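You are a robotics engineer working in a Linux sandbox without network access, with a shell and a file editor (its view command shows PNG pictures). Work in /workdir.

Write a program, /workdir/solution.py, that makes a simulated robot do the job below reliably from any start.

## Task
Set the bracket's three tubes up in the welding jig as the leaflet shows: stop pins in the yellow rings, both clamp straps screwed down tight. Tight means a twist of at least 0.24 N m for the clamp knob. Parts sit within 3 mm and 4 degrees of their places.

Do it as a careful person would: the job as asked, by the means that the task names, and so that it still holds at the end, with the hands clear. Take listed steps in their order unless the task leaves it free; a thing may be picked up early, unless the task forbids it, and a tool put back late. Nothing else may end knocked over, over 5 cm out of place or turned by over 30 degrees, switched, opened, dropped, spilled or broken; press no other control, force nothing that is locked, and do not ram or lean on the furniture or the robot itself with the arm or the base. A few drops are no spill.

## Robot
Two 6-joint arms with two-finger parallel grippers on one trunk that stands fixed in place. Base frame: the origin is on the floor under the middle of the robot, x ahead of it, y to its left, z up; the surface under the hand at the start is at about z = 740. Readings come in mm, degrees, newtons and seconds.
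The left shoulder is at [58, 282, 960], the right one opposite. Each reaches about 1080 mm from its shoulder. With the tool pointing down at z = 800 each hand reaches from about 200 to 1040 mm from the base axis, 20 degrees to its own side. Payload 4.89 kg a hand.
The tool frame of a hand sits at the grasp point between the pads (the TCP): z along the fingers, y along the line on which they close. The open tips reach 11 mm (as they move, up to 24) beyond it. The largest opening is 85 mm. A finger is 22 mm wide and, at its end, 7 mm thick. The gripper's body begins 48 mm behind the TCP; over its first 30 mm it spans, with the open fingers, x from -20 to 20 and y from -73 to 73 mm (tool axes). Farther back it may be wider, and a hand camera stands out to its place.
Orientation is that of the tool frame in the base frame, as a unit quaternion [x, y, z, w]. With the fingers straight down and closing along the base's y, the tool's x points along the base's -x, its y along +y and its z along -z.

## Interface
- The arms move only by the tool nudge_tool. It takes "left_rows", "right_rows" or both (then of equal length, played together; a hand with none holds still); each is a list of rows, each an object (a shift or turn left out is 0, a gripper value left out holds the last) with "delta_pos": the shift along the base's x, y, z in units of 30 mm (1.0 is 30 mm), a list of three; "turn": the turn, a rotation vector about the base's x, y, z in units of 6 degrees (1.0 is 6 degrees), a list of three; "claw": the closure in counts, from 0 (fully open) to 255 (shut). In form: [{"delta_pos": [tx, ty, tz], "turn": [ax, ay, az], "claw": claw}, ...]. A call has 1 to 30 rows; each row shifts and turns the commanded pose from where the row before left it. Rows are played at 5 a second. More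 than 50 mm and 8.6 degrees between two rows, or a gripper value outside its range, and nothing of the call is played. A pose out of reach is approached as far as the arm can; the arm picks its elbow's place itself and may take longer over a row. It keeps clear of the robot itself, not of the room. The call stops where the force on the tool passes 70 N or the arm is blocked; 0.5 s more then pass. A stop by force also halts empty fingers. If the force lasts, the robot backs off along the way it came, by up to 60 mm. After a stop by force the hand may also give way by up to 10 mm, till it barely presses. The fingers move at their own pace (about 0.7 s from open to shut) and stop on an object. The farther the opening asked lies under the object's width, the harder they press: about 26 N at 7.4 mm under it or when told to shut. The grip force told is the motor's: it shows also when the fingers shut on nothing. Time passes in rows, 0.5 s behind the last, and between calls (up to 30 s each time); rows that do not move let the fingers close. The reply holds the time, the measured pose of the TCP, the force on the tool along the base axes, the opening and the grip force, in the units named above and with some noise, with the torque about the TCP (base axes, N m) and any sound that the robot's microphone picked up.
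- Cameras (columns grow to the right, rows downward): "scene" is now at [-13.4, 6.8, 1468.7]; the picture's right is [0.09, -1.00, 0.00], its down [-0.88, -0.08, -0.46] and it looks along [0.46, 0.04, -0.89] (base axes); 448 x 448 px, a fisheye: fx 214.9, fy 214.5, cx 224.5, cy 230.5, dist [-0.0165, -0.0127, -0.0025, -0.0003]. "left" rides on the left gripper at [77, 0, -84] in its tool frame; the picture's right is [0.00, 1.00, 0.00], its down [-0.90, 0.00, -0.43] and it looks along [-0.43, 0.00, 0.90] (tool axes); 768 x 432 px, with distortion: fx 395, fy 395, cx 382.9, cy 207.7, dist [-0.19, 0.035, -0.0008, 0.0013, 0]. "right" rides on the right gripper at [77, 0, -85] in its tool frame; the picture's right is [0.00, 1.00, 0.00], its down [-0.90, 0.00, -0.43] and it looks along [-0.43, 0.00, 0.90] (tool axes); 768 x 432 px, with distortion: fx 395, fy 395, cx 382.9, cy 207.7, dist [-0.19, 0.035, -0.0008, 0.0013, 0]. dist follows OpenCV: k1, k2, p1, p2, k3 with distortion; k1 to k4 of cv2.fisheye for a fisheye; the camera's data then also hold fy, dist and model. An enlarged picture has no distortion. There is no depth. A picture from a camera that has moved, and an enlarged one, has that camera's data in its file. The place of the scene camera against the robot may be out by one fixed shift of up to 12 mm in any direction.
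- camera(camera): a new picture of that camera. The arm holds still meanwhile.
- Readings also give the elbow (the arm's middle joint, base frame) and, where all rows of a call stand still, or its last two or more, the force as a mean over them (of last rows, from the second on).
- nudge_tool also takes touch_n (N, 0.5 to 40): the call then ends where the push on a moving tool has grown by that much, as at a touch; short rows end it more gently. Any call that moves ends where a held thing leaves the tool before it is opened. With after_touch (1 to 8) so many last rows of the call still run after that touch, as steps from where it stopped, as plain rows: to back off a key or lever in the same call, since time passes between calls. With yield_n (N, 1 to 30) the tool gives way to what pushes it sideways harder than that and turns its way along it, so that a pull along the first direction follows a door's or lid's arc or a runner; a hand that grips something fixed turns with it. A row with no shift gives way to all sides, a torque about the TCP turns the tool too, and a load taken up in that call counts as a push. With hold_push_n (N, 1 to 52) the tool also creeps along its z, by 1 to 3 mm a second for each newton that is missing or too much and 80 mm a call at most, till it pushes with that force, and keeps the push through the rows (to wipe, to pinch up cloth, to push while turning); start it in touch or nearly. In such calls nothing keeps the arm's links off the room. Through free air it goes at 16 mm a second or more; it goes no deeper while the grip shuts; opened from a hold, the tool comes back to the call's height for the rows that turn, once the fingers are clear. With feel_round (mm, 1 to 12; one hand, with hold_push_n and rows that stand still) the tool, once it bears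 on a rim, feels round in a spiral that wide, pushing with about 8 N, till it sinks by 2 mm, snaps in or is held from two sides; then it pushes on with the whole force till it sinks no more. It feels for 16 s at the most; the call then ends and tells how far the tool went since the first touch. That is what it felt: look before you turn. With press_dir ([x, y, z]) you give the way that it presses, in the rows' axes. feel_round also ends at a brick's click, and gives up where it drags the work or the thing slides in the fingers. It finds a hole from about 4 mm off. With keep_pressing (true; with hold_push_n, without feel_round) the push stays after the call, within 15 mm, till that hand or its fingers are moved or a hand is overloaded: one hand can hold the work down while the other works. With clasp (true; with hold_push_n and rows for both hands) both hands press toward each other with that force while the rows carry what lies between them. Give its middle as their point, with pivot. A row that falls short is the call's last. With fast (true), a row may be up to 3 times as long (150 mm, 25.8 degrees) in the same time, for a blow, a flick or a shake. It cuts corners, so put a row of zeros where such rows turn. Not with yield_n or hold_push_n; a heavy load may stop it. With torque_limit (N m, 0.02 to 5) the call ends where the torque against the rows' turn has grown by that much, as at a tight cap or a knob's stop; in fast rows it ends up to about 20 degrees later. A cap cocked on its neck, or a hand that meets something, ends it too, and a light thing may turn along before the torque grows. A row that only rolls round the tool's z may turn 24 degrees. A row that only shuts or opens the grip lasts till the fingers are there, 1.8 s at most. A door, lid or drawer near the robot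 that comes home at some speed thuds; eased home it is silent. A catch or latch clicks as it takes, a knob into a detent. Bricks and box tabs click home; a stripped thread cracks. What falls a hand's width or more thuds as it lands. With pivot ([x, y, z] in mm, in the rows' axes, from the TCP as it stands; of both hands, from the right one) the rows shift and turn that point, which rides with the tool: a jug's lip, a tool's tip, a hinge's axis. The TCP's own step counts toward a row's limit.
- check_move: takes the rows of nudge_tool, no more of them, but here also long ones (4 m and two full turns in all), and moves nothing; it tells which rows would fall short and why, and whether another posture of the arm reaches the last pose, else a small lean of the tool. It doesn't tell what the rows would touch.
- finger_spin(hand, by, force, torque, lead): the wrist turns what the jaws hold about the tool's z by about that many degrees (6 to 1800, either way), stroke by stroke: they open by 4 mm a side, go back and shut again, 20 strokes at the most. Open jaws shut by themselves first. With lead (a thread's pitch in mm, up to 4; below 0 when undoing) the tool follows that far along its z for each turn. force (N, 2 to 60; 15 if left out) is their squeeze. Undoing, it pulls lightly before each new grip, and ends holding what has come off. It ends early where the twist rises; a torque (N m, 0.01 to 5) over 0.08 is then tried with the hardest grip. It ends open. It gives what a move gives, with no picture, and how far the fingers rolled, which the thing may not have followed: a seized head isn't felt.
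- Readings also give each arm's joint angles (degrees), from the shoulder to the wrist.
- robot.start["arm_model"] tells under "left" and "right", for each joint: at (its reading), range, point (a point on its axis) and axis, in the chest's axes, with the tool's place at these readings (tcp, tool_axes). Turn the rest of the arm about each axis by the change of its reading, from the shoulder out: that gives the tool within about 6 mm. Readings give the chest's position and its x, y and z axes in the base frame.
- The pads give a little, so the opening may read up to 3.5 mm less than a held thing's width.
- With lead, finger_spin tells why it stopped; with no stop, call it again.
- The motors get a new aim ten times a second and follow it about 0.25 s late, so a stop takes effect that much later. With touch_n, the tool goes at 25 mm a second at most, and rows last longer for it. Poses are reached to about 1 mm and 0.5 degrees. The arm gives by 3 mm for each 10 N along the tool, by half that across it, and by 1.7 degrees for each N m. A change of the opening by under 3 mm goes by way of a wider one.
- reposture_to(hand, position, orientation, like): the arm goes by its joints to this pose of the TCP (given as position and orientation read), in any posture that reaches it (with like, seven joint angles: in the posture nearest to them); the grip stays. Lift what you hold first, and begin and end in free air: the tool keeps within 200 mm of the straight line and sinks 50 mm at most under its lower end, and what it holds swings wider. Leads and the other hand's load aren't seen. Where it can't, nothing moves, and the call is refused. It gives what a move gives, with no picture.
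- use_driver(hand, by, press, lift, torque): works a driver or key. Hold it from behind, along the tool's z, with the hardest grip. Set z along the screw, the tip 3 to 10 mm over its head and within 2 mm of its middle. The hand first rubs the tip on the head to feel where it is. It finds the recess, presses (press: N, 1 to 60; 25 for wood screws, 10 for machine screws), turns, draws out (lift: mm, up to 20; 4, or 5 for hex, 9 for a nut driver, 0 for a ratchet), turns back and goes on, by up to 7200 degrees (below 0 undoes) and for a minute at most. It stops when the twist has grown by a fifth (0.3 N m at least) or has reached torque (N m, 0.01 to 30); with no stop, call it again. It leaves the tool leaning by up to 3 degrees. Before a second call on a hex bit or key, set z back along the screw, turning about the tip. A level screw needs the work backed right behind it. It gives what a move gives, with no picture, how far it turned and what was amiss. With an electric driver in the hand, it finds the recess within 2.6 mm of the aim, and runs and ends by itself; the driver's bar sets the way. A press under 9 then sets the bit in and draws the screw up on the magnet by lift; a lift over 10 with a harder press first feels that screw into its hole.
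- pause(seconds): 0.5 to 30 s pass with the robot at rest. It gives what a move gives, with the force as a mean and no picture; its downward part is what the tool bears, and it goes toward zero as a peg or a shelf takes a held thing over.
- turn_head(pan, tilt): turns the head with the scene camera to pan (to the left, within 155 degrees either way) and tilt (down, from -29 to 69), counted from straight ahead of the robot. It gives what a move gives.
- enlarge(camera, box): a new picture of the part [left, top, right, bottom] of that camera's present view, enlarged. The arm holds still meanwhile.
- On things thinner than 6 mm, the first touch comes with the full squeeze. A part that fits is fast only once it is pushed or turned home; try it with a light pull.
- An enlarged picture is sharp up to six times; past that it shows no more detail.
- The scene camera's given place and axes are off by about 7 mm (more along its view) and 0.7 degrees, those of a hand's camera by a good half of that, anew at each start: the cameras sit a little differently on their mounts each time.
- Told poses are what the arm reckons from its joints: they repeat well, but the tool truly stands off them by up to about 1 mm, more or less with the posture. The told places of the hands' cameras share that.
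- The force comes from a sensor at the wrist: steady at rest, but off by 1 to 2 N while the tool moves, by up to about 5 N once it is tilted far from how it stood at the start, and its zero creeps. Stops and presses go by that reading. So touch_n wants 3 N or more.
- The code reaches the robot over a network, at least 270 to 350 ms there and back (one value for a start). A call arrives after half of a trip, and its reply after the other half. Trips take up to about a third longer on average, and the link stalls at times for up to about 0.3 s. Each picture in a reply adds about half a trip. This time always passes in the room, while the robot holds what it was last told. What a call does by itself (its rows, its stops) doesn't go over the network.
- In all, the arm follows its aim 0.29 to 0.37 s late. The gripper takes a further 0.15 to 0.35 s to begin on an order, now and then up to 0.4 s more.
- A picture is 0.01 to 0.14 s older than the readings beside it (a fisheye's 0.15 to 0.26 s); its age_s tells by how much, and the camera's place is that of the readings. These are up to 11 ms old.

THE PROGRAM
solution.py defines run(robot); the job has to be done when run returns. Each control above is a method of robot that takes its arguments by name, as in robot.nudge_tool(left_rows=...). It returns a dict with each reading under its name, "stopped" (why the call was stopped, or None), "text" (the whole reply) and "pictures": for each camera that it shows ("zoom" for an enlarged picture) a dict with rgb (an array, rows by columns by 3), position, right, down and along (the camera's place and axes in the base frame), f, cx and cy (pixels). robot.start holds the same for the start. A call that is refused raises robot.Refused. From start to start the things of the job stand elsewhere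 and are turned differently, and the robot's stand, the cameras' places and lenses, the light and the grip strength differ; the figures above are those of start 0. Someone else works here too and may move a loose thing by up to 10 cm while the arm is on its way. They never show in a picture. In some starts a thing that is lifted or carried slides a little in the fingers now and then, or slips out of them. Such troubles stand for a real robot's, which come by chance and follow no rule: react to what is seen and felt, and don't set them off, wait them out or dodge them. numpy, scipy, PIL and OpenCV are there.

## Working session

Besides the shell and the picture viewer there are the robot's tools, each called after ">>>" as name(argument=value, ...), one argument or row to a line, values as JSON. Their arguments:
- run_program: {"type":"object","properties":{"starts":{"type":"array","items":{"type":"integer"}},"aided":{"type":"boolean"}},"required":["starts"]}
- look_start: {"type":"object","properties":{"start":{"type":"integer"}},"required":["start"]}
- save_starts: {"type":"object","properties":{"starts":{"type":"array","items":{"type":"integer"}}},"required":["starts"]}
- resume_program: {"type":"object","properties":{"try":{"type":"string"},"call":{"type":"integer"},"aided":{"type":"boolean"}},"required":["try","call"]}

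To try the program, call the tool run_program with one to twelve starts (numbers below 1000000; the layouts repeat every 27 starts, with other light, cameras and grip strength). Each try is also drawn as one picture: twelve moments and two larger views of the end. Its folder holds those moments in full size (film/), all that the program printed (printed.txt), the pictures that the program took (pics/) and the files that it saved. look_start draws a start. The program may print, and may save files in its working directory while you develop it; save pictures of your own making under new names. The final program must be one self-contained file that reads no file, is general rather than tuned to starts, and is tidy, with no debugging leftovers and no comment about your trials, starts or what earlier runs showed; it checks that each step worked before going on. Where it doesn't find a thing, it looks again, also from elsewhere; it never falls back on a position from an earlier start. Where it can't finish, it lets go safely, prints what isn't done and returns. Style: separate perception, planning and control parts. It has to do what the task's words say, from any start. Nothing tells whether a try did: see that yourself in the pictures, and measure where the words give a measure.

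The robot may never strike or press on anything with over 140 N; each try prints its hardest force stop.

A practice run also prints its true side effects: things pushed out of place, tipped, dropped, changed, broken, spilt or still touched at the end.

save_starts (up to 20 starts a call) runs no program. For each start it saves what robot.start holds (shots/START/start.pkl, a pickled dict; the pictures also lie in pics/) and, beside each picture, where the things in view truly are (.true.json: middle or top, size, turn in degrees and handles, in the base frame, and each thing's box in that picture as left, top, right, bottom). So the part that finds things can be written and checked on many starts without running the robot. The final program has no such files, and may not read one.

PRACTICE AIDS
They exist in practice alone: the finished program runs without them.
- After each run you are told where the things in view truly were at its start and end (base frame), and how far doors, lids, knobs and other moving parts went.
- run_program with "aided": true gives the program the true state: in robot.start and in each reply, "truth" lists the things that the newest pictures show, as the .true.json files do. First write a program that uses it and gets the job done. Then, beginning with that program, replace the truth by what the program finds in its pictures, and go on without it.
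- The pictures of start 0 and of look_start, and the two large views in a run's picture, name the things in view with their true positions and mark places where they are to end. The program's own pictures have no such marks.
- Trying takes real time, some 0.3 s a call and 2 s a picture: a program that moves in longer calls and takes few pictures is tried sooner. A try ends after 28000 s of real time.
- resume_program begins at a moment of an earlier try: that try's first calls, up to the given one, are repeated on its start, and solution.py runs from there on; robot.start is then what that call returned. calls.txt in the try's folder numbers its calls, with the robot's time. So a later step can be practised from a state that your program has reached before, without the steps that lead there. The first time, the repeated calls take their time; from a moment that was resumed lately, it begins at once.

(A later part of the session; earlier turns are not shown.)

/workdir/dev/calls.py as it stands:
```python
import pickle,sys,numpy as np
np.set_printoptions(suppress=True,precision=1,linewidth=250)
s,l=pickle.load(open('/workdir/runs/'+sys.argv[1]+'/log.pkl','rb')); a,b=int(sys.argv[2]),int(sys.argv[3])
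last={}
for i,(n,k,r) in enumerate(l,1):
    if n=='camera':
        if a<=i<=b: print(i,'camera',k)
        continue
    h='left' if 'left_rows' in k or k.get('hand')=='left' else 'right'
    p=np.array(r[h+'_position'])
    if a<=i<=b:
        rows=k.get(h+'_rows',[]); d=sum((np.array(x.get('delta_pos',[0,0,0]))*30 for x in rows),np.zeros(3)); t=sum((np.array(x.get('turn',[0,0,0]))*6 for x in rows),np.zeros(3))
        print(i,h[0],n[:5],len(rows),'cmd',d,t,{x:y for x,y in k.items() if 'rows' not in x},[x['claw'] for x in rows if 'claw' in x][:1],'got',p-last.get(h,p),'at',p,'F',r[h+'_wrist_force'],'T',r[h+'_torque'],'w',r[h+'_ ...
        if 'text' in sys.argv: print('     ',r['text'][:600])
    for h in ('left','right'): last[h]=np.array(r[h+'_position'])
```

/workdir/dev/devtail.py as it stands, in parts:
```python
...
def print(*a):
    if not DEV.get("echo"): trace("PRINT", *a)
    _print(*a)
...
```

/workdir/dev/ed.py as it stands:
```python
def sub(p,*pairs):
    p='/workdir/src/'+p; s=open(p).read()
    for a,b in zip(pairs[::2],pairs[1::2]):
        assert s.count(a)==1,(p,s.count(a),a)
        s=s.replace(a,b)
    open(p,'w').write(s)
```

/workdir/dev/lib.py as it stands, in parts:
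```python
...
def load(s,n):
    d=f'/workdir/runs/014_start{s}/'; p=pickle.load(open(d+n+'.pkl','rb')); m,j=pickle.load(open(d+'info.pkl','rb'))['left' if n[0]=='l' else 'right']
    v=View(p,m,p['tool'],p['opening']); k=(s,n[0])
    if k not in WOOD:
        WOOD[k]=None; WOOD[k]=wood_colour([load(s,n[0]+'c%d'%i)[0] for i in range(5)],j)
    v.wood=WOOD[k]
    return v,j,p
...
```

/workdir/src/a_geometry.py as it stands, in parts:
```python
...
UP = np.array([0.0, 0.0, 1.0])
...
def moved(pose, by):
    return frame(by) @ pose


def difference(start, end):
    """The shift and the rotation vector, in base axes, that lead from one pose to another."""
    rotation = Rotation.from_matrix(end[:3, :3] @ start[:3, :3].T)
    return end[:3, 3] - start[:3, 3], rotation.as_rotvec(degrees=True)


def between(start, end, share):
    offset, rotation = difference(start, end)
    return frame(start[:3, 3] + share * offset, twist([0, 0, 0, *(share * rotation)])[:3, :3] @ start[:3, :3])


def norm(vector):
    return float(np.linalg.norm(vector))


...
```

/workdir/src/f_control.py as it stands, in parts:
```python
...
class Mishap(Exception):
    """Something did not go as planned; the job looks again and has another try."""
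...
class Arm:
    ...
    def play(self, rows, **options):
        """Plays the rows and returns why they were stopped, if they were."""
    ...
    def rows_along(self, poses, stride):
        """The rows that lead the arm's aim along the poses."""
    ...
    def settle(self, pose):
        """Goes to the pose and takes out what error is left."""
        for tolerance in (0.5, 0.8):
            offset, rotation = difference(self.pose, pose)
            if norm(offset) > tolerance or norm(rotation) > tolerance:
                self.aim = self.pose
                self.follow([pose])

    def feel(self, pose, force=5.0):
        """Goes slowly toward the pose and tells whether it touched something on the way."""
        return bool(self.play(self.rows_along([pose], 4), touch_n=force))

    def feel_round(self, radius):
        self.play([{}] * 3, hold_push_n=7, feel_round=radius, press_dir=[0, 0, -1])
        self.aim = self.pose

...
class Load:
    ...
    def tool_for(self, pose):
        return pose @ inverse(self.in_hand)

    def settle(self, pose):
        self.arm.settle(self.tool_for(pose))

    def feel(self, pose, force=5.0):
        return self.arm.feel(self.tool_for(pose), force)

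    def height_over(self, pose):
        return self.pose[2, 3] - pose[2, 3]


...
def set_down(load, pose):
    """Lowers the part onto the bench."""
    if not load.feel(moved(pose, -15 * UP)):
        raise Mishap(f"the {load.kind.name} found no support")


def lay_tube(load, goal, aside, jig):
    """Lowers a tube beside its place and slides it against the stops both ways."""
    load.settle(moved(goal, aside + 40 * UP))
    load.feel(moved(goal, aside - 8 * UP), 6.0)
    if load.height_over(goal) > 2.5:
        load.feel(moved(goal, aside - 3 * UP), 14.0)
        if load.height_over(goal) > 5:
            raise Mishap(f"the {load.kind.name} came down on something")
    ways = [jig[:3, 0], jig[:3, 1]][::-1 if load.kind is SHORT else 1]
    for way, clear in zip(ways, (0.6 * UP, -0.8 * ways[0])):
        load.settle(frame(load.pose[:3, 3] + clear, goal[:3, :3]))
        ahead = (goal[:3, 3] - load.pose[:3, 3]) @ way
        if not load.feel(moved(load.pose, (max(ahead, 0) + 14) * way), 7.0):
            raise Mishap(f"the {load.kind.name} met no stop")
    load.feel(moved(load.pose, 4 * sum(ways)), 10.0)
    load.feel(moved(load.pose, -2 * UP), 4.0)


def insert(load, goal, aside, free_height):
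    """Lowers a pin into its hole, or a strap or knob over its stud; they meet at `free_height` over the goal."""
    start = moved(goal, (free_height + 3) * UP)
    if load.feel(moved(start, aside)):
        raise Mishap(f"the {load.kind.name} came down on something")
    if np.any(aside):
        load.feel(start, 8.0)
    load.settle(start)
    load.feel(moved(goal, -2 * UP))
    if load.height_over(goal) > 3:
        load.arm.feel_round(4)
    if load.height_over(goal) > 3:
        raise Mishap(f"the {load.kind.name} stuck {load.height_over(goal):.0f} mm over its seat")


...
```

```bash
cd /workdir; python - <<'EOF'
import pickle,numpy as np
s,l=pickle.load(open('runs/019_start15/log.pkl','rb'))
for i in list(range(112,118))+list(range(138,146)):
    n,k,r=l[i-1]
    t=[t for t in r.get('truth') or [] if t['name']=='stop pin']
    print(i,r['clock'],r.get('left_joint angles'),r['left_finger_force'],[(x['centre'],x['yaw'],x['tilt']) for x in t if x['centre'][0]>950], r.get('sound'))
print(l[115][2]['text']); print(l[140][2]['text'][:300]); print(l[140][2].keys())
EOF
grep -h "pick long" runs/01[789]*/trace.txt | cut -c1-120
```

```text
112 283.9 [8.0, 74.3, 0.0, 22.6, 102.2, 59.5, -80.2] 37.0 [([963.0, -25.0, 766.0], -176.0, 0)] None
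113 287.6 [8.2, 76.7, 0.0, 23.7, 105.7, 60.0, -80.1] 36.7 [([963.0, -25.0, 766.0], -176.0, 0)] None
114 288.9 [8.1, 77.0, 0.0, 23.1, 104.8, 59.7, -80.2] 36.5 [([963.0, -25.0, 766.0], -176.0, 0)] None
115 290.6 [8.0, 79.8, 0.0, 17.4, 101.6, 59.2, -80.3] 36.8 [([964.0, -24.0, 768.0], -172.0, 6)] None
116 291.5 [8.0, 79.4, 0.0, 18.1, 101.3, 59.3, -80.3] 36.6 [([963.0, -26.0, 766.0], -169.0, 0)] None
117 294.1 [8.0, 78.0, 0.0, 16.5, 98.4, 59.3, -80.4] 36.5 [([963.0, -26.0, 766.0], -169.0, 0)] None
138 350.8 [8.2, 75.3, 0.0, 20.8, 100.8, 60.4, 100.0] 36.9 [([963.0, -26.0, 766.0], -169.0, 0)] None
139 354.2 [8.2, 77.3, 0.0, 22.3, 104.5, 60.3, 100.0] 36.4 [([963.0, -26.0, 766.0], -169.0, 0)] None
140 355.6 [8.2, 77.5, 0.0, 21.7, 103.7, 60.5, 99.5] 37.7 [([963.0, -26.0, 766.0], -169.0, 0)] None
141 357.1 [8.2, 80.2, 0.0, 16.1, 100.1, 60.8, 99.7] 37.0 [([963.0, -25.0, 766.0], -169.0, 0)] None
142 358.5 [8.2, 78.6, 0.0, 19.6, 102.7, 60.7, 99.5] 36.8 [([963.0, -25.0, 766.0], -169.0, 0)] None
143 360.5 [7.4, 77.2, 0.0, 22.5, 103.8, 60.4, 98.7] 37.0 [([963.0, -25.0, 766.0], -169.0, 0)] None
144 361.9 [7.3, 78.1, 0.0, 20.6, 102.8, 60.2, 98.9] 36.5 [([963.0, -25.0, 766.0], -169.0, 0)] None
145 363.3 [7.4, 78.2, 0.0, 20.2, 102.4, 60.4, 98.6] 36.7 [([963.0, -25.0, 766.0], -169.0, 0)] None
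clock: 291.5
left_position: [935.4, 37.1, 786.4]
left_orientation: [0.678, 0.685, -0.194, 0.182]
left_wrist_force: [0.0, 0.9, -4.3]
left_torque: [-0.13, -0.01, 0.01]
left_gripper_width: 25.2
left_finger_force: 36.6
left_joint angles: [8.0, 79.4, 0.0, 18.1, 101.3, 59.3, -80.3]
left_elbow: [473.0, 355.0, 1037.9]
right_position: [560.6, -499.8, 1078.6]
right_orientation: [-0.001, 1.0, -0.001, 0.001]
right_wrist_force: [0.5, 0.7, 0.2]
right_torque: [-0.12, 0.05, 0.0]
right_gripper_width: 85.2
right_finger_force: 0.1
right_joint angles: [-24.4, 0.2, 0.0, 99.2, 99.5, 90.0, -24.5]
right_elbow: [64.0, -413.9, 1384.9]
left joints allow a turn about the tool's z of: [90.0, -250.0]
chest position: [0.0, -0.2, 960.2]
chest axes: [[1.0, 0.0, -0.0001], [0.0, 1.0, 0.0], [0.0001, 0.0, 1.0]]
head pan, tilt: [5.5, 42.1]
stops so far: 1, the hardest at 70 N
stopped in row 1 (left hand): the force on the tool passed its limit at 70 N (the readings are from after the stop); the commanded pose is now the measured one
clock: 357.1
left_position: [937.0, 38.6, 785.8]
left_orientation: [0.687, -0.681, 0.174, 0.185]
left_wrist_force: [0.1, 1.8, -2.7]
left_torque: [-0.44, -0.06, 0.07]
left_gripper_width: 24.8
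left_finger_force: 37.0
left_joint angles: [8.2, 80.2, 0.0, 16.1, 100.1, 60.8, 99.7]
left_elbow: [473.1, 353.
dict_keys(['stopped', 'text', 'clock', 'left_position', 'left_orientation', 'left_wrist_force', 'left_torque', 'left_gripper_width', 'left_finger_force', 'left_joint angles', 'left_elbow', 'right_position', 'right_orientation', 'right_wrist_force', 'right_torque', 'right_gripper_width', 'right_finger_force', 'right_joint angles', 'right_elbow', "left joints allow a turn about the tool's z of", 'chest position', 'chest axes', 'head pan, tilt', 'stops so far', 'stopped in row 4 (left hand)', 'truth', 'pictures'])
[88] pick long tube [720.8 145.1 752. ] 0 right True 2.4 tilt 0 corr [-0.3 -0.1  0. ] 1.0 TRUE-this [0.6 0.  0.5] yaw -0
[86] pick long tube [743.7 228.9 752.5] 0 left True 3.6 tilt 20 corr [-1.   0.4 -0.2] 1.0 TRUE-this [ 2.4 -1.3  0.3] yaw
[92] pick long tube [818.8 163.4 752.5] 0 right True 7.1 tilt 30 corr [ 1.8 -0.5 -0.1] 0.99 TRUE-this [-2.7  1.1  0.1] y
[119] pick long tube [934.3 336.7 752.5] 0 left True 17.9 tilt 20 corr [ 0.5 -0.3  0. ] 1.0 TRUE-this [ 0.2 -0.4 -0. ] y
[97] pick long tube [745.  211.2 752.5] 0 right True 3.5 tilt 10 corr [0.4 0.1 0.1] 1.0 TRUE-this [-1.4 -0.3 -0.1] yaw -
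[108] pick long tube [782.7 266.9 752.4] 0 left True 2.4 tilt 10 corr [-1.2 -0.1  0.2] 1.0 TRUE-this [ 0.5  0.2 -0.1] ya
[108] pick long tube [754.3 329.4 752.5] 0 left True 1.9 tilt 0 corr [-0.3 -0.1  0.2] 1.0 TRUE-this [-1.   0.7 -0.2] yaw
[100] pick long tube [821.5 262.2 752.4] 0 left True 7.7 tilt 30 corr [-0.1  0.3 -0.4] 0.98 TRUE-this [ 0.6 -0.5  0.4] y
[103] pick long tube [871.9 280.8 753.2] 0 left True 7.8 tilt 30 corr [-0.2 -0.3 -0.3] 1.0 TRUE-this [ 0.2  0.5 -0.4] ya
[128] pick long tube [692.   16.4 753.2] 0 left True 8.1 tilt 30 corr [ 0.5 -0.   0.4] 0.98 TRUE-this [-0.5 -0.4 -1.2] y
[99] pick long tube [815.6 466.7 752. ] 0 left True 3.6 tilt 20 corr [-0.9 -0.1  0.1] 1.0 TRUE-this [0.3 0.4 0.4] yaw 0 
[99] pick long tube [932.  204.  752.1] 0 left True 18.0 tilt 30 corr [ 0.4  0.  -0.2] 1.0 TRUE-this [-0.4 -0.   0.6] ya
[119] pick long tube [935.7 222.1 752.1] 0 left True 18.0 tilt 30 corr [ 0.4  0.3 -0.3] 1.0 TRUE-this [-0.2 -0.4  0.7] y
[135] pick long tube [1014.1  165.9  752.1] 0 left True 18.0 tilt 30 corr [ 0.6  0.  -0.2] 1.0 TRUE-this [-0.8  0.1  0.6
[123] pick long tube [877.3 214.3 752.5] 0 left True 12.7 tilt 40 corr [-0.  -0.1 -0.3] 1.0 TRUE-this [-1.3  0.8  0.3] y
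```

```bash
cd /workdir; cat > dev/slip.py <<'EOF'
import pickle,sys,glob,numpy as np
np.set_printoptions(suppress=True,precision=1,linewidth=250)
for d in sorted(glob.glob('/workdir/runs/'+sys.argv[1]+'_start*')):
    s,l=pickle.load(open(d+'/log.pkl','rb'))
    for i,(n,k,r) in enumerate(l):
        if r.get('stopped') and 'left the tool' in r['stopped']:
            h='left' if 'left_rows' in k else 'right'
            print('=====',d.split('/')[-1],i+1,r['stopped'][:50],[x for x in r if x.startswith('sound') or 'heard' in x or 'micro' in x], r['text'].splitlines()[-3:])
            for j in range(i-2,i+4):
                n,k,r=l[j]
                if n=='camera': continue
                p=np.array(r[h+'_position']); T=sorted(r.get('truth') or [],key=lambda t:np.linalg.norm(np.array(t['centre'][:2])-np.array(l[i][2][h+'_position'][:2])))
                T=[t for t in T if t['name'] in('stop pin','clamp knob','clamp strap','long leg tube','short leg tube','mitred brace')][:2]
                print(j+1,r['clock'],p,r[h+'_gripper_width'],r[h+'_finger_force'],[(t['name'],t['centre'],t['yaw'],t['tilt']) for t in T])
EOF
python dev/slip.py 019; python dev/calls.py 019_start25 412 440 | cut -c1-250; grep -n "^\[4[0-5][0-9]\]" runs/019_start25/trace.txt | cut -c1-200
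```

```text
===== 019_start13 208 stopped in row 3 (right hand): the held thing left [] ['chest axes: [[1.0, 0.0, -0.0005], [0.0, 1.0, 0.0001], [0.0005, -0.0001, 1.0]]', 'head pan, tilt: [-11.4, 54.5]', 'stopped in row 3 (right hand): the held thing left the tool; the commanded pose is now the measured one']
206 506.8 [1082.3 -170.7  793.2] 24.8 30.7 [('stop pin', [1094.0, -166.0, 765.0], -17.0, 1), ('clamp knob', [905.0, -163.0, 752.0], 46.0, 0)]
207 508.5 [1082.3 -170.6  809.7] 25.3 0.7 [('stop pin', [1091.0, -165.0, 765.0], -23.0, 2), ('clamp knob', [905.0, -163.0, 752.0], 46.0, 0)]
208 509.9 [1083.3 -171.4  831. ] 0.0 23.8 [('stop pin', [1100.0, -163.0, 764.0], -17.0, 0), ('clamp knob', [905.0, -163.0, 752.0], 46.0, 0)]
209 511.4 [1082.6 -170.7  832.3] 34.0 0.0 [('stop pin', [1100.0, -163.0, 764.0], -17.0, 0), ('clamp knob', [905.0, -163.0, 752.0], 46.0, 0)]
210 513.8 [1067.2 -176.8  852. ] 34.0 0.1 [('stop pin', [1100.0, -163.0, 764.0], -17.0, 0), ('clamp knob', [905.0, -163.0, 752.0], 46.0, 0)]
211 515.1 [1048.3 -183.9  876.1] 34.0 0.0 [('stop pin', [1100.0, -163.0, 764.0], -17.0, 0), ('clamp knob', [905.0, -163.0, 752.0], 46.0, 0)]
===== 019_start23 106 stopped in row 8 (left hand): the held thing left  [] ['chest axes: [[1.0, -0.0002, 0.0], [0.0002, 1.0, 0.0001], [0.0, -0.0001, 1.0]]', 'head pan, tilt: [0.6, 51.3]', 'stopped in row 8 (left hand): the held thing left the tool; the commanded pose is now the measured one']
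104 276.5 [918.4 206.4 774.7] 25.0 29.7 [('long leg tube', [932.0, 205.0, 752.0], -7.0, 0), ('stop pin', [813.0, 75.0, 766.0], 95.0, 0)]
105 278.5 [918.8 206.9 790. ] 25.0 29.6 [('long leg tube', [932.0, 205.0, 768.0], -7.0, 0), ('stop pin', [813.0, 75.0, 766.0], 95.0, 0)]
106 280.9 [926.1 159.1 876.4] 0.0 24.5 [('long leg tube', [936.0, 222.0, 752.0], -5.0, 0), ('stop pin', [813.0, 75.0, 766.0], 95.0, 0)]
107 282.5 [926.1 159.8 876.4] 33.9 0.0 [('long leg tube', [936.0, 222.0, 752.0], -5.0, 0), ('stop pin', [813.0, 75.0, 766.0], 95.0, 0)]
108 284.9 [914.4 163.8 898.2] 33.9 0.0 [('long leg tube', [936.0, 222.0, 752.0], -5.0, 0), ('stop pin', [813.0, 75.0, 766.0], 95.0, 0)]
109 286.4 [900.6 168.9 924.9] 33.9 0.1 [('long leg tube', [936.0, 222.0, 752.0], -5.0, 0), ('stop pin', [813.0, 75.0, 766.0], 95.0, 0)]
===== 019_start23 203 stopped in row 7 (left hand): the held thing left  [] ['chest axes: [[1.0, -0.0006, 0.0001], [0.0006, 1.0, 0.0003], [-0.0001, -0.0003, 1.0]]', 'head pan, tilt: [0.6, 51.3]', 'stopped in row 7 (left hand): the held thing left the tool; the commanded pose is now the measured one']
201 501.0 [789.  327.9 769. ] 25.0 29.1 [('mitred brace', [790.0, 325.0, 752.0], -72.0, 0), ('stop pin', [812.0, 76.0, 766.0], 101.0, 0)]
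202 503.0 [789.5 328.3 785.3] 25.0 30.2 [('mitred brace', [790.0, 325.0, 769.0], -72.0, 0), ('stop pin', [812.0, 76.0, 766.0], 101.0, 0)]
203 505.3 [811.8 282.4 865. ] 0.0 24.1 [('mitred brace', [795.0, 325.0, 752.0], -67.0, 0), ('stop pin', [812.0, 76.0, 766.0], 101.0, 0)]
204 506.9 [811.7 284.5 865.8] 33.9 0.1 [('mitred brace', [795.0, 325.0, 752.0], -67.0, 0), ('stop pin', [812.0, 76.0, 766.0], 101.0, 0)]
205 509.3 [809.5 290.1 890.4] 33.9 0.1 [('mitred brace', [795.0, 325.0, 752.0], -67.0, 0), ('stop pin', [812.0, 76.0, 766.0], 101.0, 0)]
206 510.8 [807.1 296.5 919.9] 33.9 0.1 [('mitred brace', [795.0, 325.0, 752.0], -67.0, 0), ('stop pin', [812.0, 76.0, 766.0], 101.0, 0)]
===== 019_start25 80 stopped in row 8 (right hand): the held thing left [] ['chest axes: [[1.0, 0.0006, 0.0001], [-0.0006, 1.0, -0.0006], [-0.0001, 0.0006, 1.0]]', 'head pan, tilt: [-11.1, 42.8]', 'stopped in row 8 (right hand): the held thing left the tool; the commanded pose is now the measured one']
78 207.9 [ 899.4 -223.6  788.5] 24.8 25.3 [('stop pin', [963.0, -75.0, 766.0], 168.0, 0), ('stop pin', [901.0, -222.0, 764.0], -167.0, 0)]
79 209.9 [ 900.3 -223.6  804.6] 24.8 25.1 [('stop pin', [963.0, -75.0, 766.0], 168.0, 0), ('stop pin', [902.0, -222.0, 781.0], -167.0, 0)]
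80 212.3 [ 890.9 -129.   882.8] 0.0 19.5 [('stop pin', [870.0, -201.0, 752.0], -122.0, 90), ('stop pin', [963.0, -75.0, 766.0], 168.0, 0)]
81 214.1 [ 891.1 -130.2  883.2] 34.0 0.1 [('stop pin', [870.0, -201.0, 752.0], -122.0, 90), ('stop pin', [963.0, -75.0, 766.0], 168.0, 0)]
82 216.5 [ 887.4 -132.7  908.5] 34.0 0.0 [('stop pin', [870.0, -201.0, 752.0], -122.0, 90), ('stop pin', [963.0, -75.0, 766.0], 168.0, 0)]
83 217.9 [ 882.3 -135.6  939.1] 34.0 0.0 [('stop pin', [870.0, -201.0, 752.0], -122.0, 90), ('stop pin', [963.0, -75.0, 766.0], 168.0, 0)]
412 r nudge 5 cmd [ 0.7 -0.5 16.3] [-0.2  0.1  0.1] {'touch_n': 15.0} [] got [-0.4  0.  16.6] at [ 864.3 -377.8  790. ] F [0.0, 0.3, 0.0] T [-0.05, -0.04, -0.03] w 34.9 j6 -4.6 
413 r nudge 18 cmd [-84.8 440.2  78.1] [ 0.   0.1 31.5] {} [] got [-84.4 440.2  78.1] at [779.9  62.4 868.1] F [0.0, 0.0, 0.2] T [-0.03, -0.03, -0.02] w 34.9 j6 -4.8 
414 camera {'camera': 'right'}
415 r nudge 2 cmd [-0.2 -0.2 -0.7] [ 0.3  0.1 -0. ] {} [] got [ 0.3 -0.6 -1.4] at [780.2  61.8 866.7] F [0.5, 0.4, 0.3] T [-0.05, 0.03, -0.02] w 34.4 j6 -4.9 
416 r nudge 2 cmd [-0.5  0.4  0.7] [-0.2 -0.3  0.1] {} [] got [-1.2  0.7  1.1] at [779.   62.5 867.8] F [0.0, 0.4, 0.2] T [-0.07, -0.03, -0.02] w 34.4 j6 -4.8 
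417 r nudge 6 cmd [  0.    0.  -23.8] [0. 0. 0.] {'touch_n': 5.0} [] got [ -0.2  -0.2 -24. ] at [778.8  62.3 843.8] F [0.1, 0.2, 0.2] T [-0.04, -0.02, -0.02] w 34.4 j6 -4.8 
418 r nudge 2 cmd [ 0.9 -0.1 -0.1] [0.1 0.2 0.1] {} [] got [1.2 0.  0.1] at [780.   62.3 843.9] F [0.3, 0.5, 0.4] T [-0.08, -0.01, -0.02] w 34.4 j6 -4.8 
419 r nudge 5 cmd [  0.    0.  -16.5] [0. 0. 0.] {'touch_n': 5.0} [] got [ -0.3  -0.5 -10.7] at [779.7  61.8 833.2] F [0.2, 0.2, 0.9] T [-0.06, 0.05, 0.0] w 34.4 j6 -4.8 row 5 (right hand): the force on the tool changed
420 r nudge 3 cmd [0. 0. 0.] [0. 0. 0.] {'hold_push_n': 7, 'feel_round': 4, 'press_dir': [0, 0, -1]} [] got [-0.2 -0.1  0. ] at [779.5  61.7 833.2] F [1.8, 0.8, 0.8] T [0.01, -0.02, -0.01] w 34.4 j6 -4.9 row 3 (right hand): it sank and bears again, o
421 r nudge 8 cmd [ 0.  0. 30.] [0. 0. 0.] {'touch_n': 15.0} [] got [-0.2 -0.1 30. ] at [779.3  61.6 863.2] F [-0.1, -0.1, 0.3] T [-0.01, -0.05, -0.03] w 34.4 j6 -4.9 
422 r nudge 8 cmd [-54.5 148.4   4.2] [-0.4  0.5 30.1] {} [] got [-55.5 147.4   4.1] at [723.8 209.  867.3] F [0.4, 0.4, 0.2] T [-0.07, 0.03, -0.02] w 34.4 j6 -24.9 
423 r nudge 28 cmd [   1.2    1.1 -108.9] [-0.   0.1 -0.1] {'touch_n': 5.0} [] got [  1.2   0.7 -90.3] at [725.  209.7 777. ] F [0.1, 0.2, 1.4] T [-0.06, -0.02, -0.02] w 34.4 j6 -24.9 row 26 (right hand): the force on the tool change
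424 r nudge 1 cmd [0. 0. 0.] [0. 0. 0.] {} [125] got [0. 0. 0.] at [725.  209.7 777. ] F [0.2, 0.2, 0.4] T [-0.03, -0.01, 0.0] w 43.7 j6 -24.9 
425 r nudge 7 cmd [ 0. -0. 25.] [0. 0. 0.] {'touch_n': 10.0} [] got [-0.1  0.2 25.4] at [724.9 209.9 802.4] F [-0.1, 0.4, 0.1] T [-0.06, -0.06, -0.04] w 43.7 j6 -24.9 
426 r nudge 2 cmd [-0.1  0.2 30.4] [0. 0. 0.] {} [] got [ 0.3  0.  30.2] at [725.2 209.9 832.6] F [0.6, 0.2, 0.3] T [-0.05, 0.03, -0.01] w 43.7 j6 -24.9 
427 r nudge 30 cmd [-164.9 -709.8  247.6] [ -0.1  -0.  -59.9] {} [0] got [-165.8 -708.9  247.3] at [ 559.4 -499.  1079.9] F [0.3, 0.5, 0.0] T [-0.08, 0.01, -0.03] w 84.8 j6 -24.4 
428 r nudge 1 cmd [0. 0. 0.] [0. 0. 0.] {} [] got [0.1 0.3 0.1] at [ 559.5 -498.7 1080. ] F [0.5, 0.4, 0.6] T [-0.05, 0.04, -0.03] w 84.8 j6 -24.3 
429 l nudge 15 cmd [ 185.  -304.  -240.8] [ -9.3  -0.8 -60.9] {} [0] got [ 184.7 -304.4 -240.6] at [744.7 194.7 839. ] F [0.2, 0.2, 0.6] T [-0.03, -0.01, 0.0] w 85.3 j6 -56.5 
430 camera {'camera': 'left'}
431 l nudge 23 cmd [ 0.  26.9  0. ] [ 25.1   0.2 120.7] {} [0] got [-0.1 27.   0.1] at [744.6 221.7 839.1] F [0.0, -0.5, 0.5] T [0.05, -0.04, -0.01] w 85.3 j6 69.5 
432 camera {'camera': 'left'}
433 l nudge 15 cmd [-21.3 -13.5   4. ] [-10.4   1.2 -73.5] {} [108] got [-21.2 -13.5   4.2] at [723.4 208.2 843.3] F [-0.6, 0.6, -0.5] T [-0.1, -0.1, 0.0] w 49.1 j6 -5.8 
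434 camera {'camera': 'left'}
435 l nudge 2 cmd [ 0.7  0.9 -0.2] [ 0.2  0.3 -0.3] {} [] got [ 0.   0.9 -1. ] at [723.4 209.1 842.3] F [0.1, 0.2, 0.0] T [-0.05, -0.02, -0.01] w 49.1 j6 -6.3 
436 l nudge 2 cmd [0.7 0.  0.8] [ 0.1 -0.2  0.3] {} [] got [ 1.3 -0.1  1.2] at [724.7 209.  843.5] F [-0.1, 0.1, 1.0] T [-0.03, -0.03, -0.01] w 49.1 j6 -5.8 
437 l nudge 18 cmd [  0.  -0. -70.] [0. 0. 0.] {'touch_n': 4.0} [] got [  0.3   0.  -70.6] at [725.  209.  772.9] F [0.0, -0.4, -0.1] T [0.04, -0.03, 0.0] w 49.1 j6 -5.8 
438 camera {'camera': 'left'}
439 l nudge 1 cmd [0. 0. 0.] [0. 0. 0.] {} [255] got [-0.1  0.   0. ] at [724.9 209.  772.9] F [-0.2, -0.4, 0.8] T [0.04, -0.06, 0.0] w 34.0 j6 -5.8 
440 l nudge 4 cmd [ 0.8 -0.1 15.8] [-0.1  0.1  0.3] {'touch_n': 15.0} [] got [ 0.6 -0.2 16.5] at [725.5 208.8 789.4] F [-0.3, 0.2, -0.5] T [-0.03, -0.08, -0.01] w 34.0 j6 -5.8 
84:[401] sits clamp knob True 0.99 [-0.1 -1.   0.4] [ 0.2 -0.3 47.3] TRUE-this [-1. -0.  0.] yaw 0 tilt 0
85:[401] == knob on the short tube's strap 1087.0
86:[407] pick clamp knob [ 863.6 -377.1  752. ] 0 right True 0.0 tilt 0 corr [ 0.4 -0.2 -0.1] 0.99 TRUE-this [-1.   1.3  0.1] yaw 0 tilt 0
87:[410] close True 0.98 [37.  29.  27.4 26.4] [ 0.5  0.3 -0.1]
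88:[414] in hand True 0.84 [0.3 0.1 0.1] [-0.1  0.2  1.2] jig [ 0.2 -0.1 -0.3] TRUE-this [-1.7 -0.1 -0.2] yaw 0 tilt 1
89:[420] STOP stopped in row 3 (right hand): it sank and bears again, or is held from two sides; the commanded pose is now the measured one
90:[420] PRINT Trouble: the clamp knob stuck 4 mm over its seat.
91:[434] pick clamp knob [723.7 209.4 752. ] 0 left True 0.0 tilt 0 corr [ 0.3 -0.3 -0.1] 0.99 TRUE-this [-1.1 -0.1  0.2] yaw 0 tilt 0
92:[438] close True 0.98 [36.8 28.9 28.7 27.6] [ 0.2  0.  -0.2]
93:[442] in hand True 0.91 [-0.   0.3 -0.1] [ 0.  -0.1 -0. ] jig [-0.5  0.2  0.2] TRUE-this [-0.9  0.2 -0.1] yaw 0 tilt 0
94:[446] placed [-0.1 -0.3  0.1] [-0.6  0.2  1.2]
95:[453] sits clamp knob True 0.9 [-0.1  0.   0.8] [-0.1 -0.7 57. ] TRUE-this [-1.3 -0.1  0. ] yaw 0 tilt 0
```

```bash
cd /workdir; cat > dev/rel.py <<'EOF'
"""true place of the held thing relative to the tool, for all carried calls; prints jumps"""
import pickle,sys,glob,numpy as np
from scipy.spatial.transform import Rotation as R
np.set_printoptions(suppress=True,precision=1,linewidth=250)
N=('stop pin','clamp knob','clamp strap','long leg tube','short leg tube','mitred brace')
for d in sorted(glob.glob('/workdir/runs/'+sys.argv[1]+'*')):
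    s,l=pickle.load(open(d+'/log.pkl','rb')); last=None
    for i,(n,k,r) in enumerate(l,1):
        if n!='nudge_tool' or not r.get('truth'): continue
        h='left' if 'left_rows' in k else 'right'; rows=k[h+'_rows']
        if r[h+'_finger_force']<5 and not (last is not None and not any('claw' in x for x in rows)) : last=None; continue
        if 'torque_limit' in k: last=None; continue
        p=np.array(r[h+'_position']); M=R.from_quat(r[h+'_orientation']).as_matrix()
        t=min((t for t in r['truth'] if t['name'] in N),key=lambda t:np.linalg.norm(np.array(t['centre'])-p))
        c=np.array(t['centre'],float); c[2]=np.mean(t['foot_top_z']); q=M.T@(c-p)
        if last is not None and np.linalg.norm(q-last)>2.2 or len(sys.argv)>2 and int(sys.argv[2])<=i<=int(sys.argv[3]):
            print(d[-11:],i,t['name'],'rel',q,'jump',q-(q if last is None else last),'tilt',t['tilt'],'z',c[2],len(rows),{x:y for x,y in k.items() if 'rows' not in x},(r['stopped'] or '')[:70])
        last=q
EOF
python dev/rel.py 019_start25 410 422; echo; python dev/rel.py 01[789]_
```

```text
019_start25 80 stop pin rel [-61.7  33.3 129.3] jump [-64.   32.2 105.2] tilt 0 z 766.5 16 {} stopped in row 8 (right hand): the held thing left the tool; the comma
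019_start25 240 stop pin rel [ 4.7  1.7 28.7] jump [-1.   2.8  0.5] tilt 2 z 858.5 30 {} 
019_start25 310 clamp strap rel [-1.4  1.2 21.5] jump [-1.9  1.8  0.2] tilt 0 z 838.5 27 {} 
019_start25 411 clamp knob rel [ 1.7  0.8 21.4] jump [0. 0. 0.] tilt 0 z 752.0 1 {} 
019_start25 412 clamp knob rel [ 1.2  1.  21.5] jump [-0.4  0.2  0.1] tilt 1 z 768.5 5 {'touch_n': 15.0} 
019_start25 413 clamp knob rel [ 1.8  0.8 21.6] jump [ 0.6 -0.2  0.1] tilt 1 z 846.5 18 {} 
019_start25 415 clamp knob rel [ 1.8  1.3 24.7] jump [-0.1  0.4  3.1] tilt 0 z 842.0 2 {} 
019_start25 416 clamp knob rel [ 0.7  1.1 24.8] jump [-1.  -0.1  0.1] tilt 1 z 843.0 2 {} 
019_start25 417 clamp knob rel [ 1.3  1.7 24.8] jump [ 0.6  0.6 -0. ] tilt 1 z 819.0 6 {'touch_n': 5.0} 
019_start25 418 clamp knob rel [ 2.   0.9 24.9] jump [ 0.7 -0.8  0.1] tilt 1 z 819.0 2 {} 
019_start25 419 clamp knob rel [ 1.4  1.1 25.2] jump [-0.5  0.2  0.3] tilt 0 z 808.0 5 {'touch_n': 5.0} stopped in row 5 (right hand): the force on the tool changed by as muc
019_start25 420 clamp knob rel [ 1.5  1.1 25.2] jump [ 0.  0. -0.] tilt 0 z 808.0 3 {'hold_push_n': 7, 'feel_round': 4, 'press_dir': [0, 0, -1]} stopped in row 3 (right hand): it sank and bears again, or is held fro
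019_start25 421 clamp knob rel [ 1.3  1.1 25.2] jump [-0.2 -0.   0. ] tilt 0 z 838.0 8 {'touch_n': 15.0} 
019_start25 422 clamp knob rel [ 1.   1.7 24.8] jump [-0.3  0.6 -0.4] tilt 0 z 842.5 8 {} 

/017_start2 332 clamp knob rel [ 2.8  0.3 26.5] jump [-0.  -6.7  1.7] tilt 0 z 804.0 1 {} 
/017_start2 336 clamp knob rel [ 0.8 -0.4 25.1] jump [-3.4  0.  -1.1] tilt 0 z 803.0 2 {} 
/017_start2 373 clamp knob rel [ 2.4 -0.3 25.5] jump [-3.3 -0.1  1.3] tilt 0 z 801.0 2 {} 
/017_start2 374 clamp knob rel [-0.9 -0.  26.6] jump [-3.3  0.2  1.1] tilt 0 z 801.0 2 {} 
019_start13 207 stop pin rel [20.8  1.6 40.9] jump [12.1  1.9 10.8] tilt 2 z 765.0 4 {'touch_n': 15.0} 
019_start13 208 stop pin rel [28.2  1.  63.1] jump [ 7.4 -0.6 22.2] tilt 0 z 764.5 15 {} stopped in row 3 (right hand): the held thing left the tool; the comma
019_start15 58 stop pin rel [ 1.9  0.4 26.8] jump [1.1 0.  2.4] tilt 1 z 855.5 15 {} 
019_start23 106 long leg tube rel [ 71.5  56.3 105.5] jump [72.2 56.6 79.8] tilt 0 z 752.5 21 {} stopped in row 8 (left hand): the held thing left the tool; the comman
019_start23 203 mitred brace rel [ 62.6   0.2 104.1] jump [63.   0.9 87. ] tilt 0 z 752.5 17 {} stopped in row 7 (left hand): the held thing left the tool; the comman
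019_start25 80 stop pin rel [-61.7  33.3 129.3] jump [-64.   32.2 105.2] tilt 0 z 766.5 16 {} stopped in row 8 (right hand): the held thing left the tool; the comma
019_start25 240 stop pin rel [ 4.7  1.7 28.7] jump [-1.   2.8  0.5] tilt 2 z 858.5 30 {} 
019_start25 310 clamp strap rel [-1.4  1.2 21.5] jump [-1.9  1.8  0.2] tilt 0 z 838.5 27 {} 
019_start25 415 clamp knob rel [ 1.8  1.3 24.7] jump [-0.1  0.4  3.1] tilt 0 z 842.0 2 {} 
```

```bash
cd /workdir; cat > dev/moves.py <<'EOF'
"""things that changed place while not in a hand"""
import pickle,sys,glob,numpy as np
np.set_printoptions(suppress=True,precision=0,linewidth=250)
for d in sorted(glob.glob('/workdir/runs/'+sys.argv[1]+'*')):
    s,l=pickle.load(open(d+'/log.pkl','rb')); known={}; grip=0
    for i,(n,k,r) in enumerate(l,1):
        if n!='nudge_tool' or not r.get('truth'): continue
        h='left' if 'left_rows' in k else 'right'; p=np.array(r[h+'_position'])
        held=r[h+'_finger_force']>5 or grip; grip=r[h+'_finger_force']>5
        for name in set(t['name'] for t in r['truth']):
            cur=[np.array(t['centre']) for t in r['truth'] if t['name']==name]; old=known.setdefault(name,[]); N={'stop pin':3,'clamp knob':2,'clamp strap':2}.get(name,1)
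            new=[c for c in cur if not any(np.linalg.norm(c-o)<4 for o in old)]
            for c in new:
                gone=[j for j,o in enumerate(old) if not any(np.linalg.norm(x-o)<4 for x in cur)]
                if len(old)<N: old.append(c); continue
                if not gone: continue
                j=min(gone,key=lambda j:np.linalg.norm(old[j]-c) if not held else min(np.linalg.norm(old[j]-c),np.linalg.norm(old[j]-known.get('hand',p))))
                if not held: print(d[-11:],i,r['clock'],name,old[j],'->',c,'dist',round(np.linalg.norm(old[j]-c)),'hand at',p,round(np.linalg.norm(p-old[j])))
                old[j]=c
        known['hand']=p
EOF
python dev/moves.py '01[789]_' | head -70;  python dev/calls.py 019_start25 286 312 | cut -c1-250; python dev/rel.py 019_start25 290 298
```

```text
/017_start1 122 301.1 short leg tube [939. 241. 752.] -> [863. 224. 752.] dist 78 hand at [943. 234. 767.] 17
/018_start0 206 520.4 stop pin [ 696. -191.  752.] -> [ 692. -193.  752.] dist 4 hand at [ 694. -202.  794.] 43
/018_start4 241 617.7 clamp strap [ 697. -374.  751.] -> [ 652. -408.  744.] dist 57 hand at [ 698. -374.  765.] 14
019_start13 128 330.3 short leg tube [896. 486. 752.] -> [938. 443. 752.] dist 60 hand at [902. 484. 837.] 85
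019_start13 130 334.6 short leg tube [938. 443. 752.] -> [955. 426. 752.] dist 24 hand at [920. 477. 864.] 119
019_start23 121 320.4 long leg tube [936. 222. 752.] -> [1014.  166.  752.] dist 96 hand at [922. 223. 774.] 26
286 camera {'camera': 'right'}
287 r nudge 14 cmd [-53.9 -28.   -9.9] [-11.1 -13.2 -55.6] {} [138] got [-54.6 -27.4  -9.7] at [ 742.9 -209.4  835.2] F [-0.1, -0.1, 0.2] T [0.02, -0.04, 0.0] w 38.9 j6 -14.6 
288 camera {'camera': 'right'}
289 r nudge 2 cmd [ 1.  -1.   0.1] [-0.2 -0.2 -0.2] {} [] got [ 0.9 -0.4  0.1] at [ 743.8 -209.8  835.3] F [0.0, 0.2, -0.3] T [-0.03, -0.03, -0.01] w 38.9 j6 -14.7 
290 r nudge 18 cmd [ -0.  -0. -70.] [0. 0. 0.] {'touch_n': 4.0} [] got [  0.4  -0.6 -70.1] at [ 744.2 -210.4  765.2] F [0.5, -0.2, 0.2] T [0.02, 0.04, -0.02] w 38.9 j6 -14.7 
291 camera {'camera': 'right'}
292 r nudge 1 cmd [0. 0. 0.] [0. 0. 0.] {} [255] got [0.  0.  0.1] at [ 744.2 -210.4  765.3] F [0.8, -0.2, 0.1] T [0.03, 0.0, 0.0] w 24.4 j6 -14.7 
293 r nudge 4 cmd [ 0.3 -0.  16. ] [ 0.1 -0.3  0.2] {'touch_n': 15.0} [] got [ 0.2  0.  15.5] at [ 744.4 -210.4  780.8] F [0.2, -0.2, -1.2] T [0.02, 0.03, -0.04] w 24.4 j6 -14.7 
294 r nudge 18 cmd [-30.2 -97.6  77.9] [ -0.1   0.  -89.9] {} [] got [-29.6 -97.4  78. ] at [ 714.8 -307.8  858.8] F [0.3, 0.0, -1.3] T [0.03, 0.03, -0.01] w 24.4 j6 67.3 
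295 r nudge 28 cmd [   0.    0. -109.] [0. 0. 0.] {'touch_n': 5.0} [] got [ -0.1   0.3 -93.3] at [ 714.7 -307.5  765.5] F [0.0, -0.1, 1.0] T [0.05, 0.0, -0.01] w 23.9 j6 67.4 row 26 (right hand): the force on the tool change
296 r nudge 1 cmd [0. 0. 0.] [0. 0. 0.] {} [153] got [0. 0. 0.] at [ 714.7 -307.5  765.5] F [0.2, -0.4, 0.1] T [0.04, 0.0, -0.02] w 34.0 j6 67.4 
297 r nudge 7 cmd [ 0.   0.1 25. ] [0. 0. 0.] {'touch_n': 10.0} [] got [-0.1 -0.3 25.4] at [ 714.6 -307.8  790.9] F [0.5, -0.2, -0.2] T [0.02, 0.04, -0.04] w 34.0 j6 67.4 
298 r nudge 2 cmd [-0.1 -0.3 30.4] [0. 0. 0.] {} [] got [-0.1 -0.2 30.2] at [ 714.5 -308.   821.1] F [0.3, 0.1, 0.2] T [-0.01, 0.02, -0.02] w 34.0 j6 67.4 
299 r nudge 16 cmd [ 25.6 -34.5  22.2] [ 4.8 -9.6 69.9] {} [0] got [ 25.8 -34.7  22.1] at [ 740.3 -342.7  843.2] F [0.6, -0.7, 0.7] T [0.08, 0.06, 0.01] w 85.3 j6 -8.6 
300 camera {'camera': 'right'}
301 r nudge 25 cmd [-19.5 -11.5  -0.6] [  -9.1   27.6 -135.4] {} [0] got [-19.7 -10.9  -0.6] at [ 720.6 -353.6  842.6] F [1.0, 0.1, -0.2] T [0.01, 0.11, -0.01] w 85.3 j6 129.2 
302 camera {'camera': 'right'}
303 r nudge 14 cmd [-1.3 23.8 -7.2] [  2.1 -11.4  65.2] {} [138] got [-1.4 24.  -7.9] at [ 719.2 -329.6  834.7] F [0.3, 0.1, 0.5] T [0.0, 0.02, -0.01] w 39.3 j6 66.7 
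304 camera {'camera': 'right'}
305 r nudge 2 cmd [ 0.7 -0.5  0.3] [ 0.2  0.  -0.4] {} [] got [ 1.2 -0.3  0.5] at [ 720.4 -329.9  835.2] F [0.2, 0.0, 0.1] T [0.0, -0.02, -0.01] w 39.3 j6 67.2 
306 r nudge 18 cmd [ -0.   0. -70.] [0. 0. 0.] {'touch_n': 4.0} [] got [ -0.8   0.  -69.6] at [ 719.6 -329.9  765.6] F [0.2, -0.1, 0.0] T [0.01, -0.01, -0.02] w 39.3 j6 67.2 
307 camera {'camera': 'right'}
308 r nudge 1 cmd [0. 0. 0.] [0. 0. 0.] {} [255] got [ 0.1  0.  -0.1] at [ 719.7 -329.9  765.5] F [0.2, 0.3, 0.4] T [-0.09, 0.03, -0.01] w 24.8 j6 67.2 
309 r nudge 5 cmd [-0.2  0.2 16.5] [-0.2 -0.1 -0.1] {'touch_n': 15.0} [] got [ 0.  -0.3 16.8] at [ 719.7 -330.2  782.3] F [0.3, 0.2, -1.6] T [-0.03, 0.01, -0.05] w 24.8 j6 67.2 
310 r nudge 27 cmd [ 59.6 391.7  78.3] [  0.4   0.  160.5] {} [] got [ 59.5 391.6  77.7] at [779.2  61.4 860. ] F [0.5, -0.2, -1.0] T [0.04, 0.05, -0.01] w 24.8 j6 -64.8 
311 camera {'camera': 'right'}
312 r nudge 2 cmd [-0.2 -0.6 -0.3] [ 0.2 -0.1  0.3] {} [] got [-0.3 -0.8 -0.5] at [778.9  60.6 859.5] F [0.6, 0.1, -1.2] T [-0.01, 0.06, -0.01] w 24.8 j6 -65.3 
019_start25 80 stop pin rel [-61.7  33.3 129.3] jump [-64.   32.2 105.2] tilt 0 z 766.5 16 {} stopped in row 8 (right hand): the held thing left the tool; the comma
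019_start25 240 stop pin rel [ 4.7  1.7 28.7] jump [-1.   2.8  0.5] tilt 2 z 858.5 30 {} 
019_start25 292 clamp strap rel [-22.7   1.4  14.4] jump [0. 0. 0.] tilt 39 z 751.0 1 {} 
019_start25 293 clamp strap rel [-23.4   1.1  14.9] jump [-0.7 -0.3  0.5] tilt 39 z 766.0 4 {'touch_n': 15.0} 
019_start25 294 clamp strap rel [-22.7   0.1  14.9] jump [ 0.7 -1.  -0.1] tilt 39 z 844.0 18 {} 
019_start25 295 clamp strap rel [-22.6  -0.8  14.6] jump [ 0.1 -0.9 -0.3] tilt 40 z 751.0 28 {'touch_n': 5.0} stopped in row 26 (right hand): the force on the tool changed by as mu
019_start25 310 clamp strap rel [-1.4  1.2 21.5] jump [-1.9  1.8  0.2] tilt 0 z 838.5 27 {} 
019_start25 415 clamp knob rel [ 1.8  1.3 24.7] jump [-0.1  0.4  3.1] tilt 0 z 842.0 2 {} 
```

```bash
cd /workdir; cat > /tmp/e.py <<'EOF'
exec(open('dev/ed.py').read())
sub('f_control.py','''    def feel(self, pose, force=5.0):
        """Goes slowly toward the pose and tells whether it touched something on the way."""
        return bool(self.play(self.rows_along([pose], 4), touch_n=force))
''','''    def feel(self, pose, force=5.0, creep=0.0):
        """Goes slowly toward the pose, creeping over the last `creep` mm; tells whether it touched something."""
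        way = norm(difference(self.aim, pose)[0])
        rows = self.rows_along([between(self.aim, pose, 1 - creep / way)], 4) if way > creep else []
        rows += self.rows_along([pose], 1.4) if creep else []
        return bool(self.play(rows, touch_n=force))
''','''    def feel(self, pose, force=5.0):
        return self.arm.feel(self.tool_for(pose), force)
''','''    def feel(self, pose, force=5.0, creep=30.0):
        return self.arm.feel(self.tool_for(pose), force, creep)
''','''    if not load.feel(moved(pose, -15 * UP)):
''','''    if not load.feel(moved(pose, -15 * UP), creep=22):
''','''def lay_tube(load, goal, aside, jig):
    """Lowers a tube beside its place and slides it against the stops both ways."""
    load.settle(moved(goal, aside + 40 * UP))
    load.feel(moved(goal, aside - 8 * UP), 6.0)
    if load.height_over(goal) > 2.5:
        load.feel(moved(goal, aside - 3 * UP), 14.0)
        if load.height_over(goal) > 5:
            raise Mishap(f"the {load.kind.name} came down on something")
    ways =''','''def lower_tube(load, goal, aside):
    """Lowers a tube onto the jig beside its place; one that hangs askew is pressed level."""
    load.settle(moved(goal, aside + 40 * UP))
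    load.feel(moved(goal, aside - 8 * UP), 6.0, creep=14)
    if load.height_over(goal) > 2.5:
        load.feel(moved(goal, aside - 3 * UP), 14.0)


def slide_home(load, goal, jig):
    """Slides a tube against its stops both ways."""
    ways =''','''    if load.feel(moved(start, aside)):
''','''    if load.feel(moved(start, aside), creep=0):
''','''        load.arm.feel_round(4)
    if load.height_over(goal) > 3:
        raise Mishap(f"the {load.kind.name} stuck {load.height_over(goal):.0f} mm over its seat")
''','''        load.arm.feel_round(4)
''')
EOF
python /tmp/e.py; grep -n "came down on something" -B8 -A10 src/f_control.py | tail -24
```

```text
202-    load.feel(moved(load.pose, 4 * sum(ways)), 10.0)
203-    load.feel(moved(load.pose, -2 * UP), 4.0)
204-
205-
206-def insert(load, goal, aside, free_height):
207-    """Lowers a pin into its hole, or a strap or knob over its stud; they meet at `free_height` over the goal."""
208-    start = moved(goal, (free_height + 3) * UP)
209-    if load.feel(moved(start, aside), creep=0):
210:        raise Mishap(f"the {load.kind.name} came down on something")
211-    if np.any(aside):
212-        load.feel(start, 8.0)
213-    load.settle(start)
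214-    load.feel(moved(goal, -2 * UP))
215-    if load.height_over(goal) > 3:
216-        load.arm.feel_round(4)
217-
218-
219-class Screwing:
220-    """A hand at work on a knob that stands on its stud; the open fingers are round the knob at first."""
```

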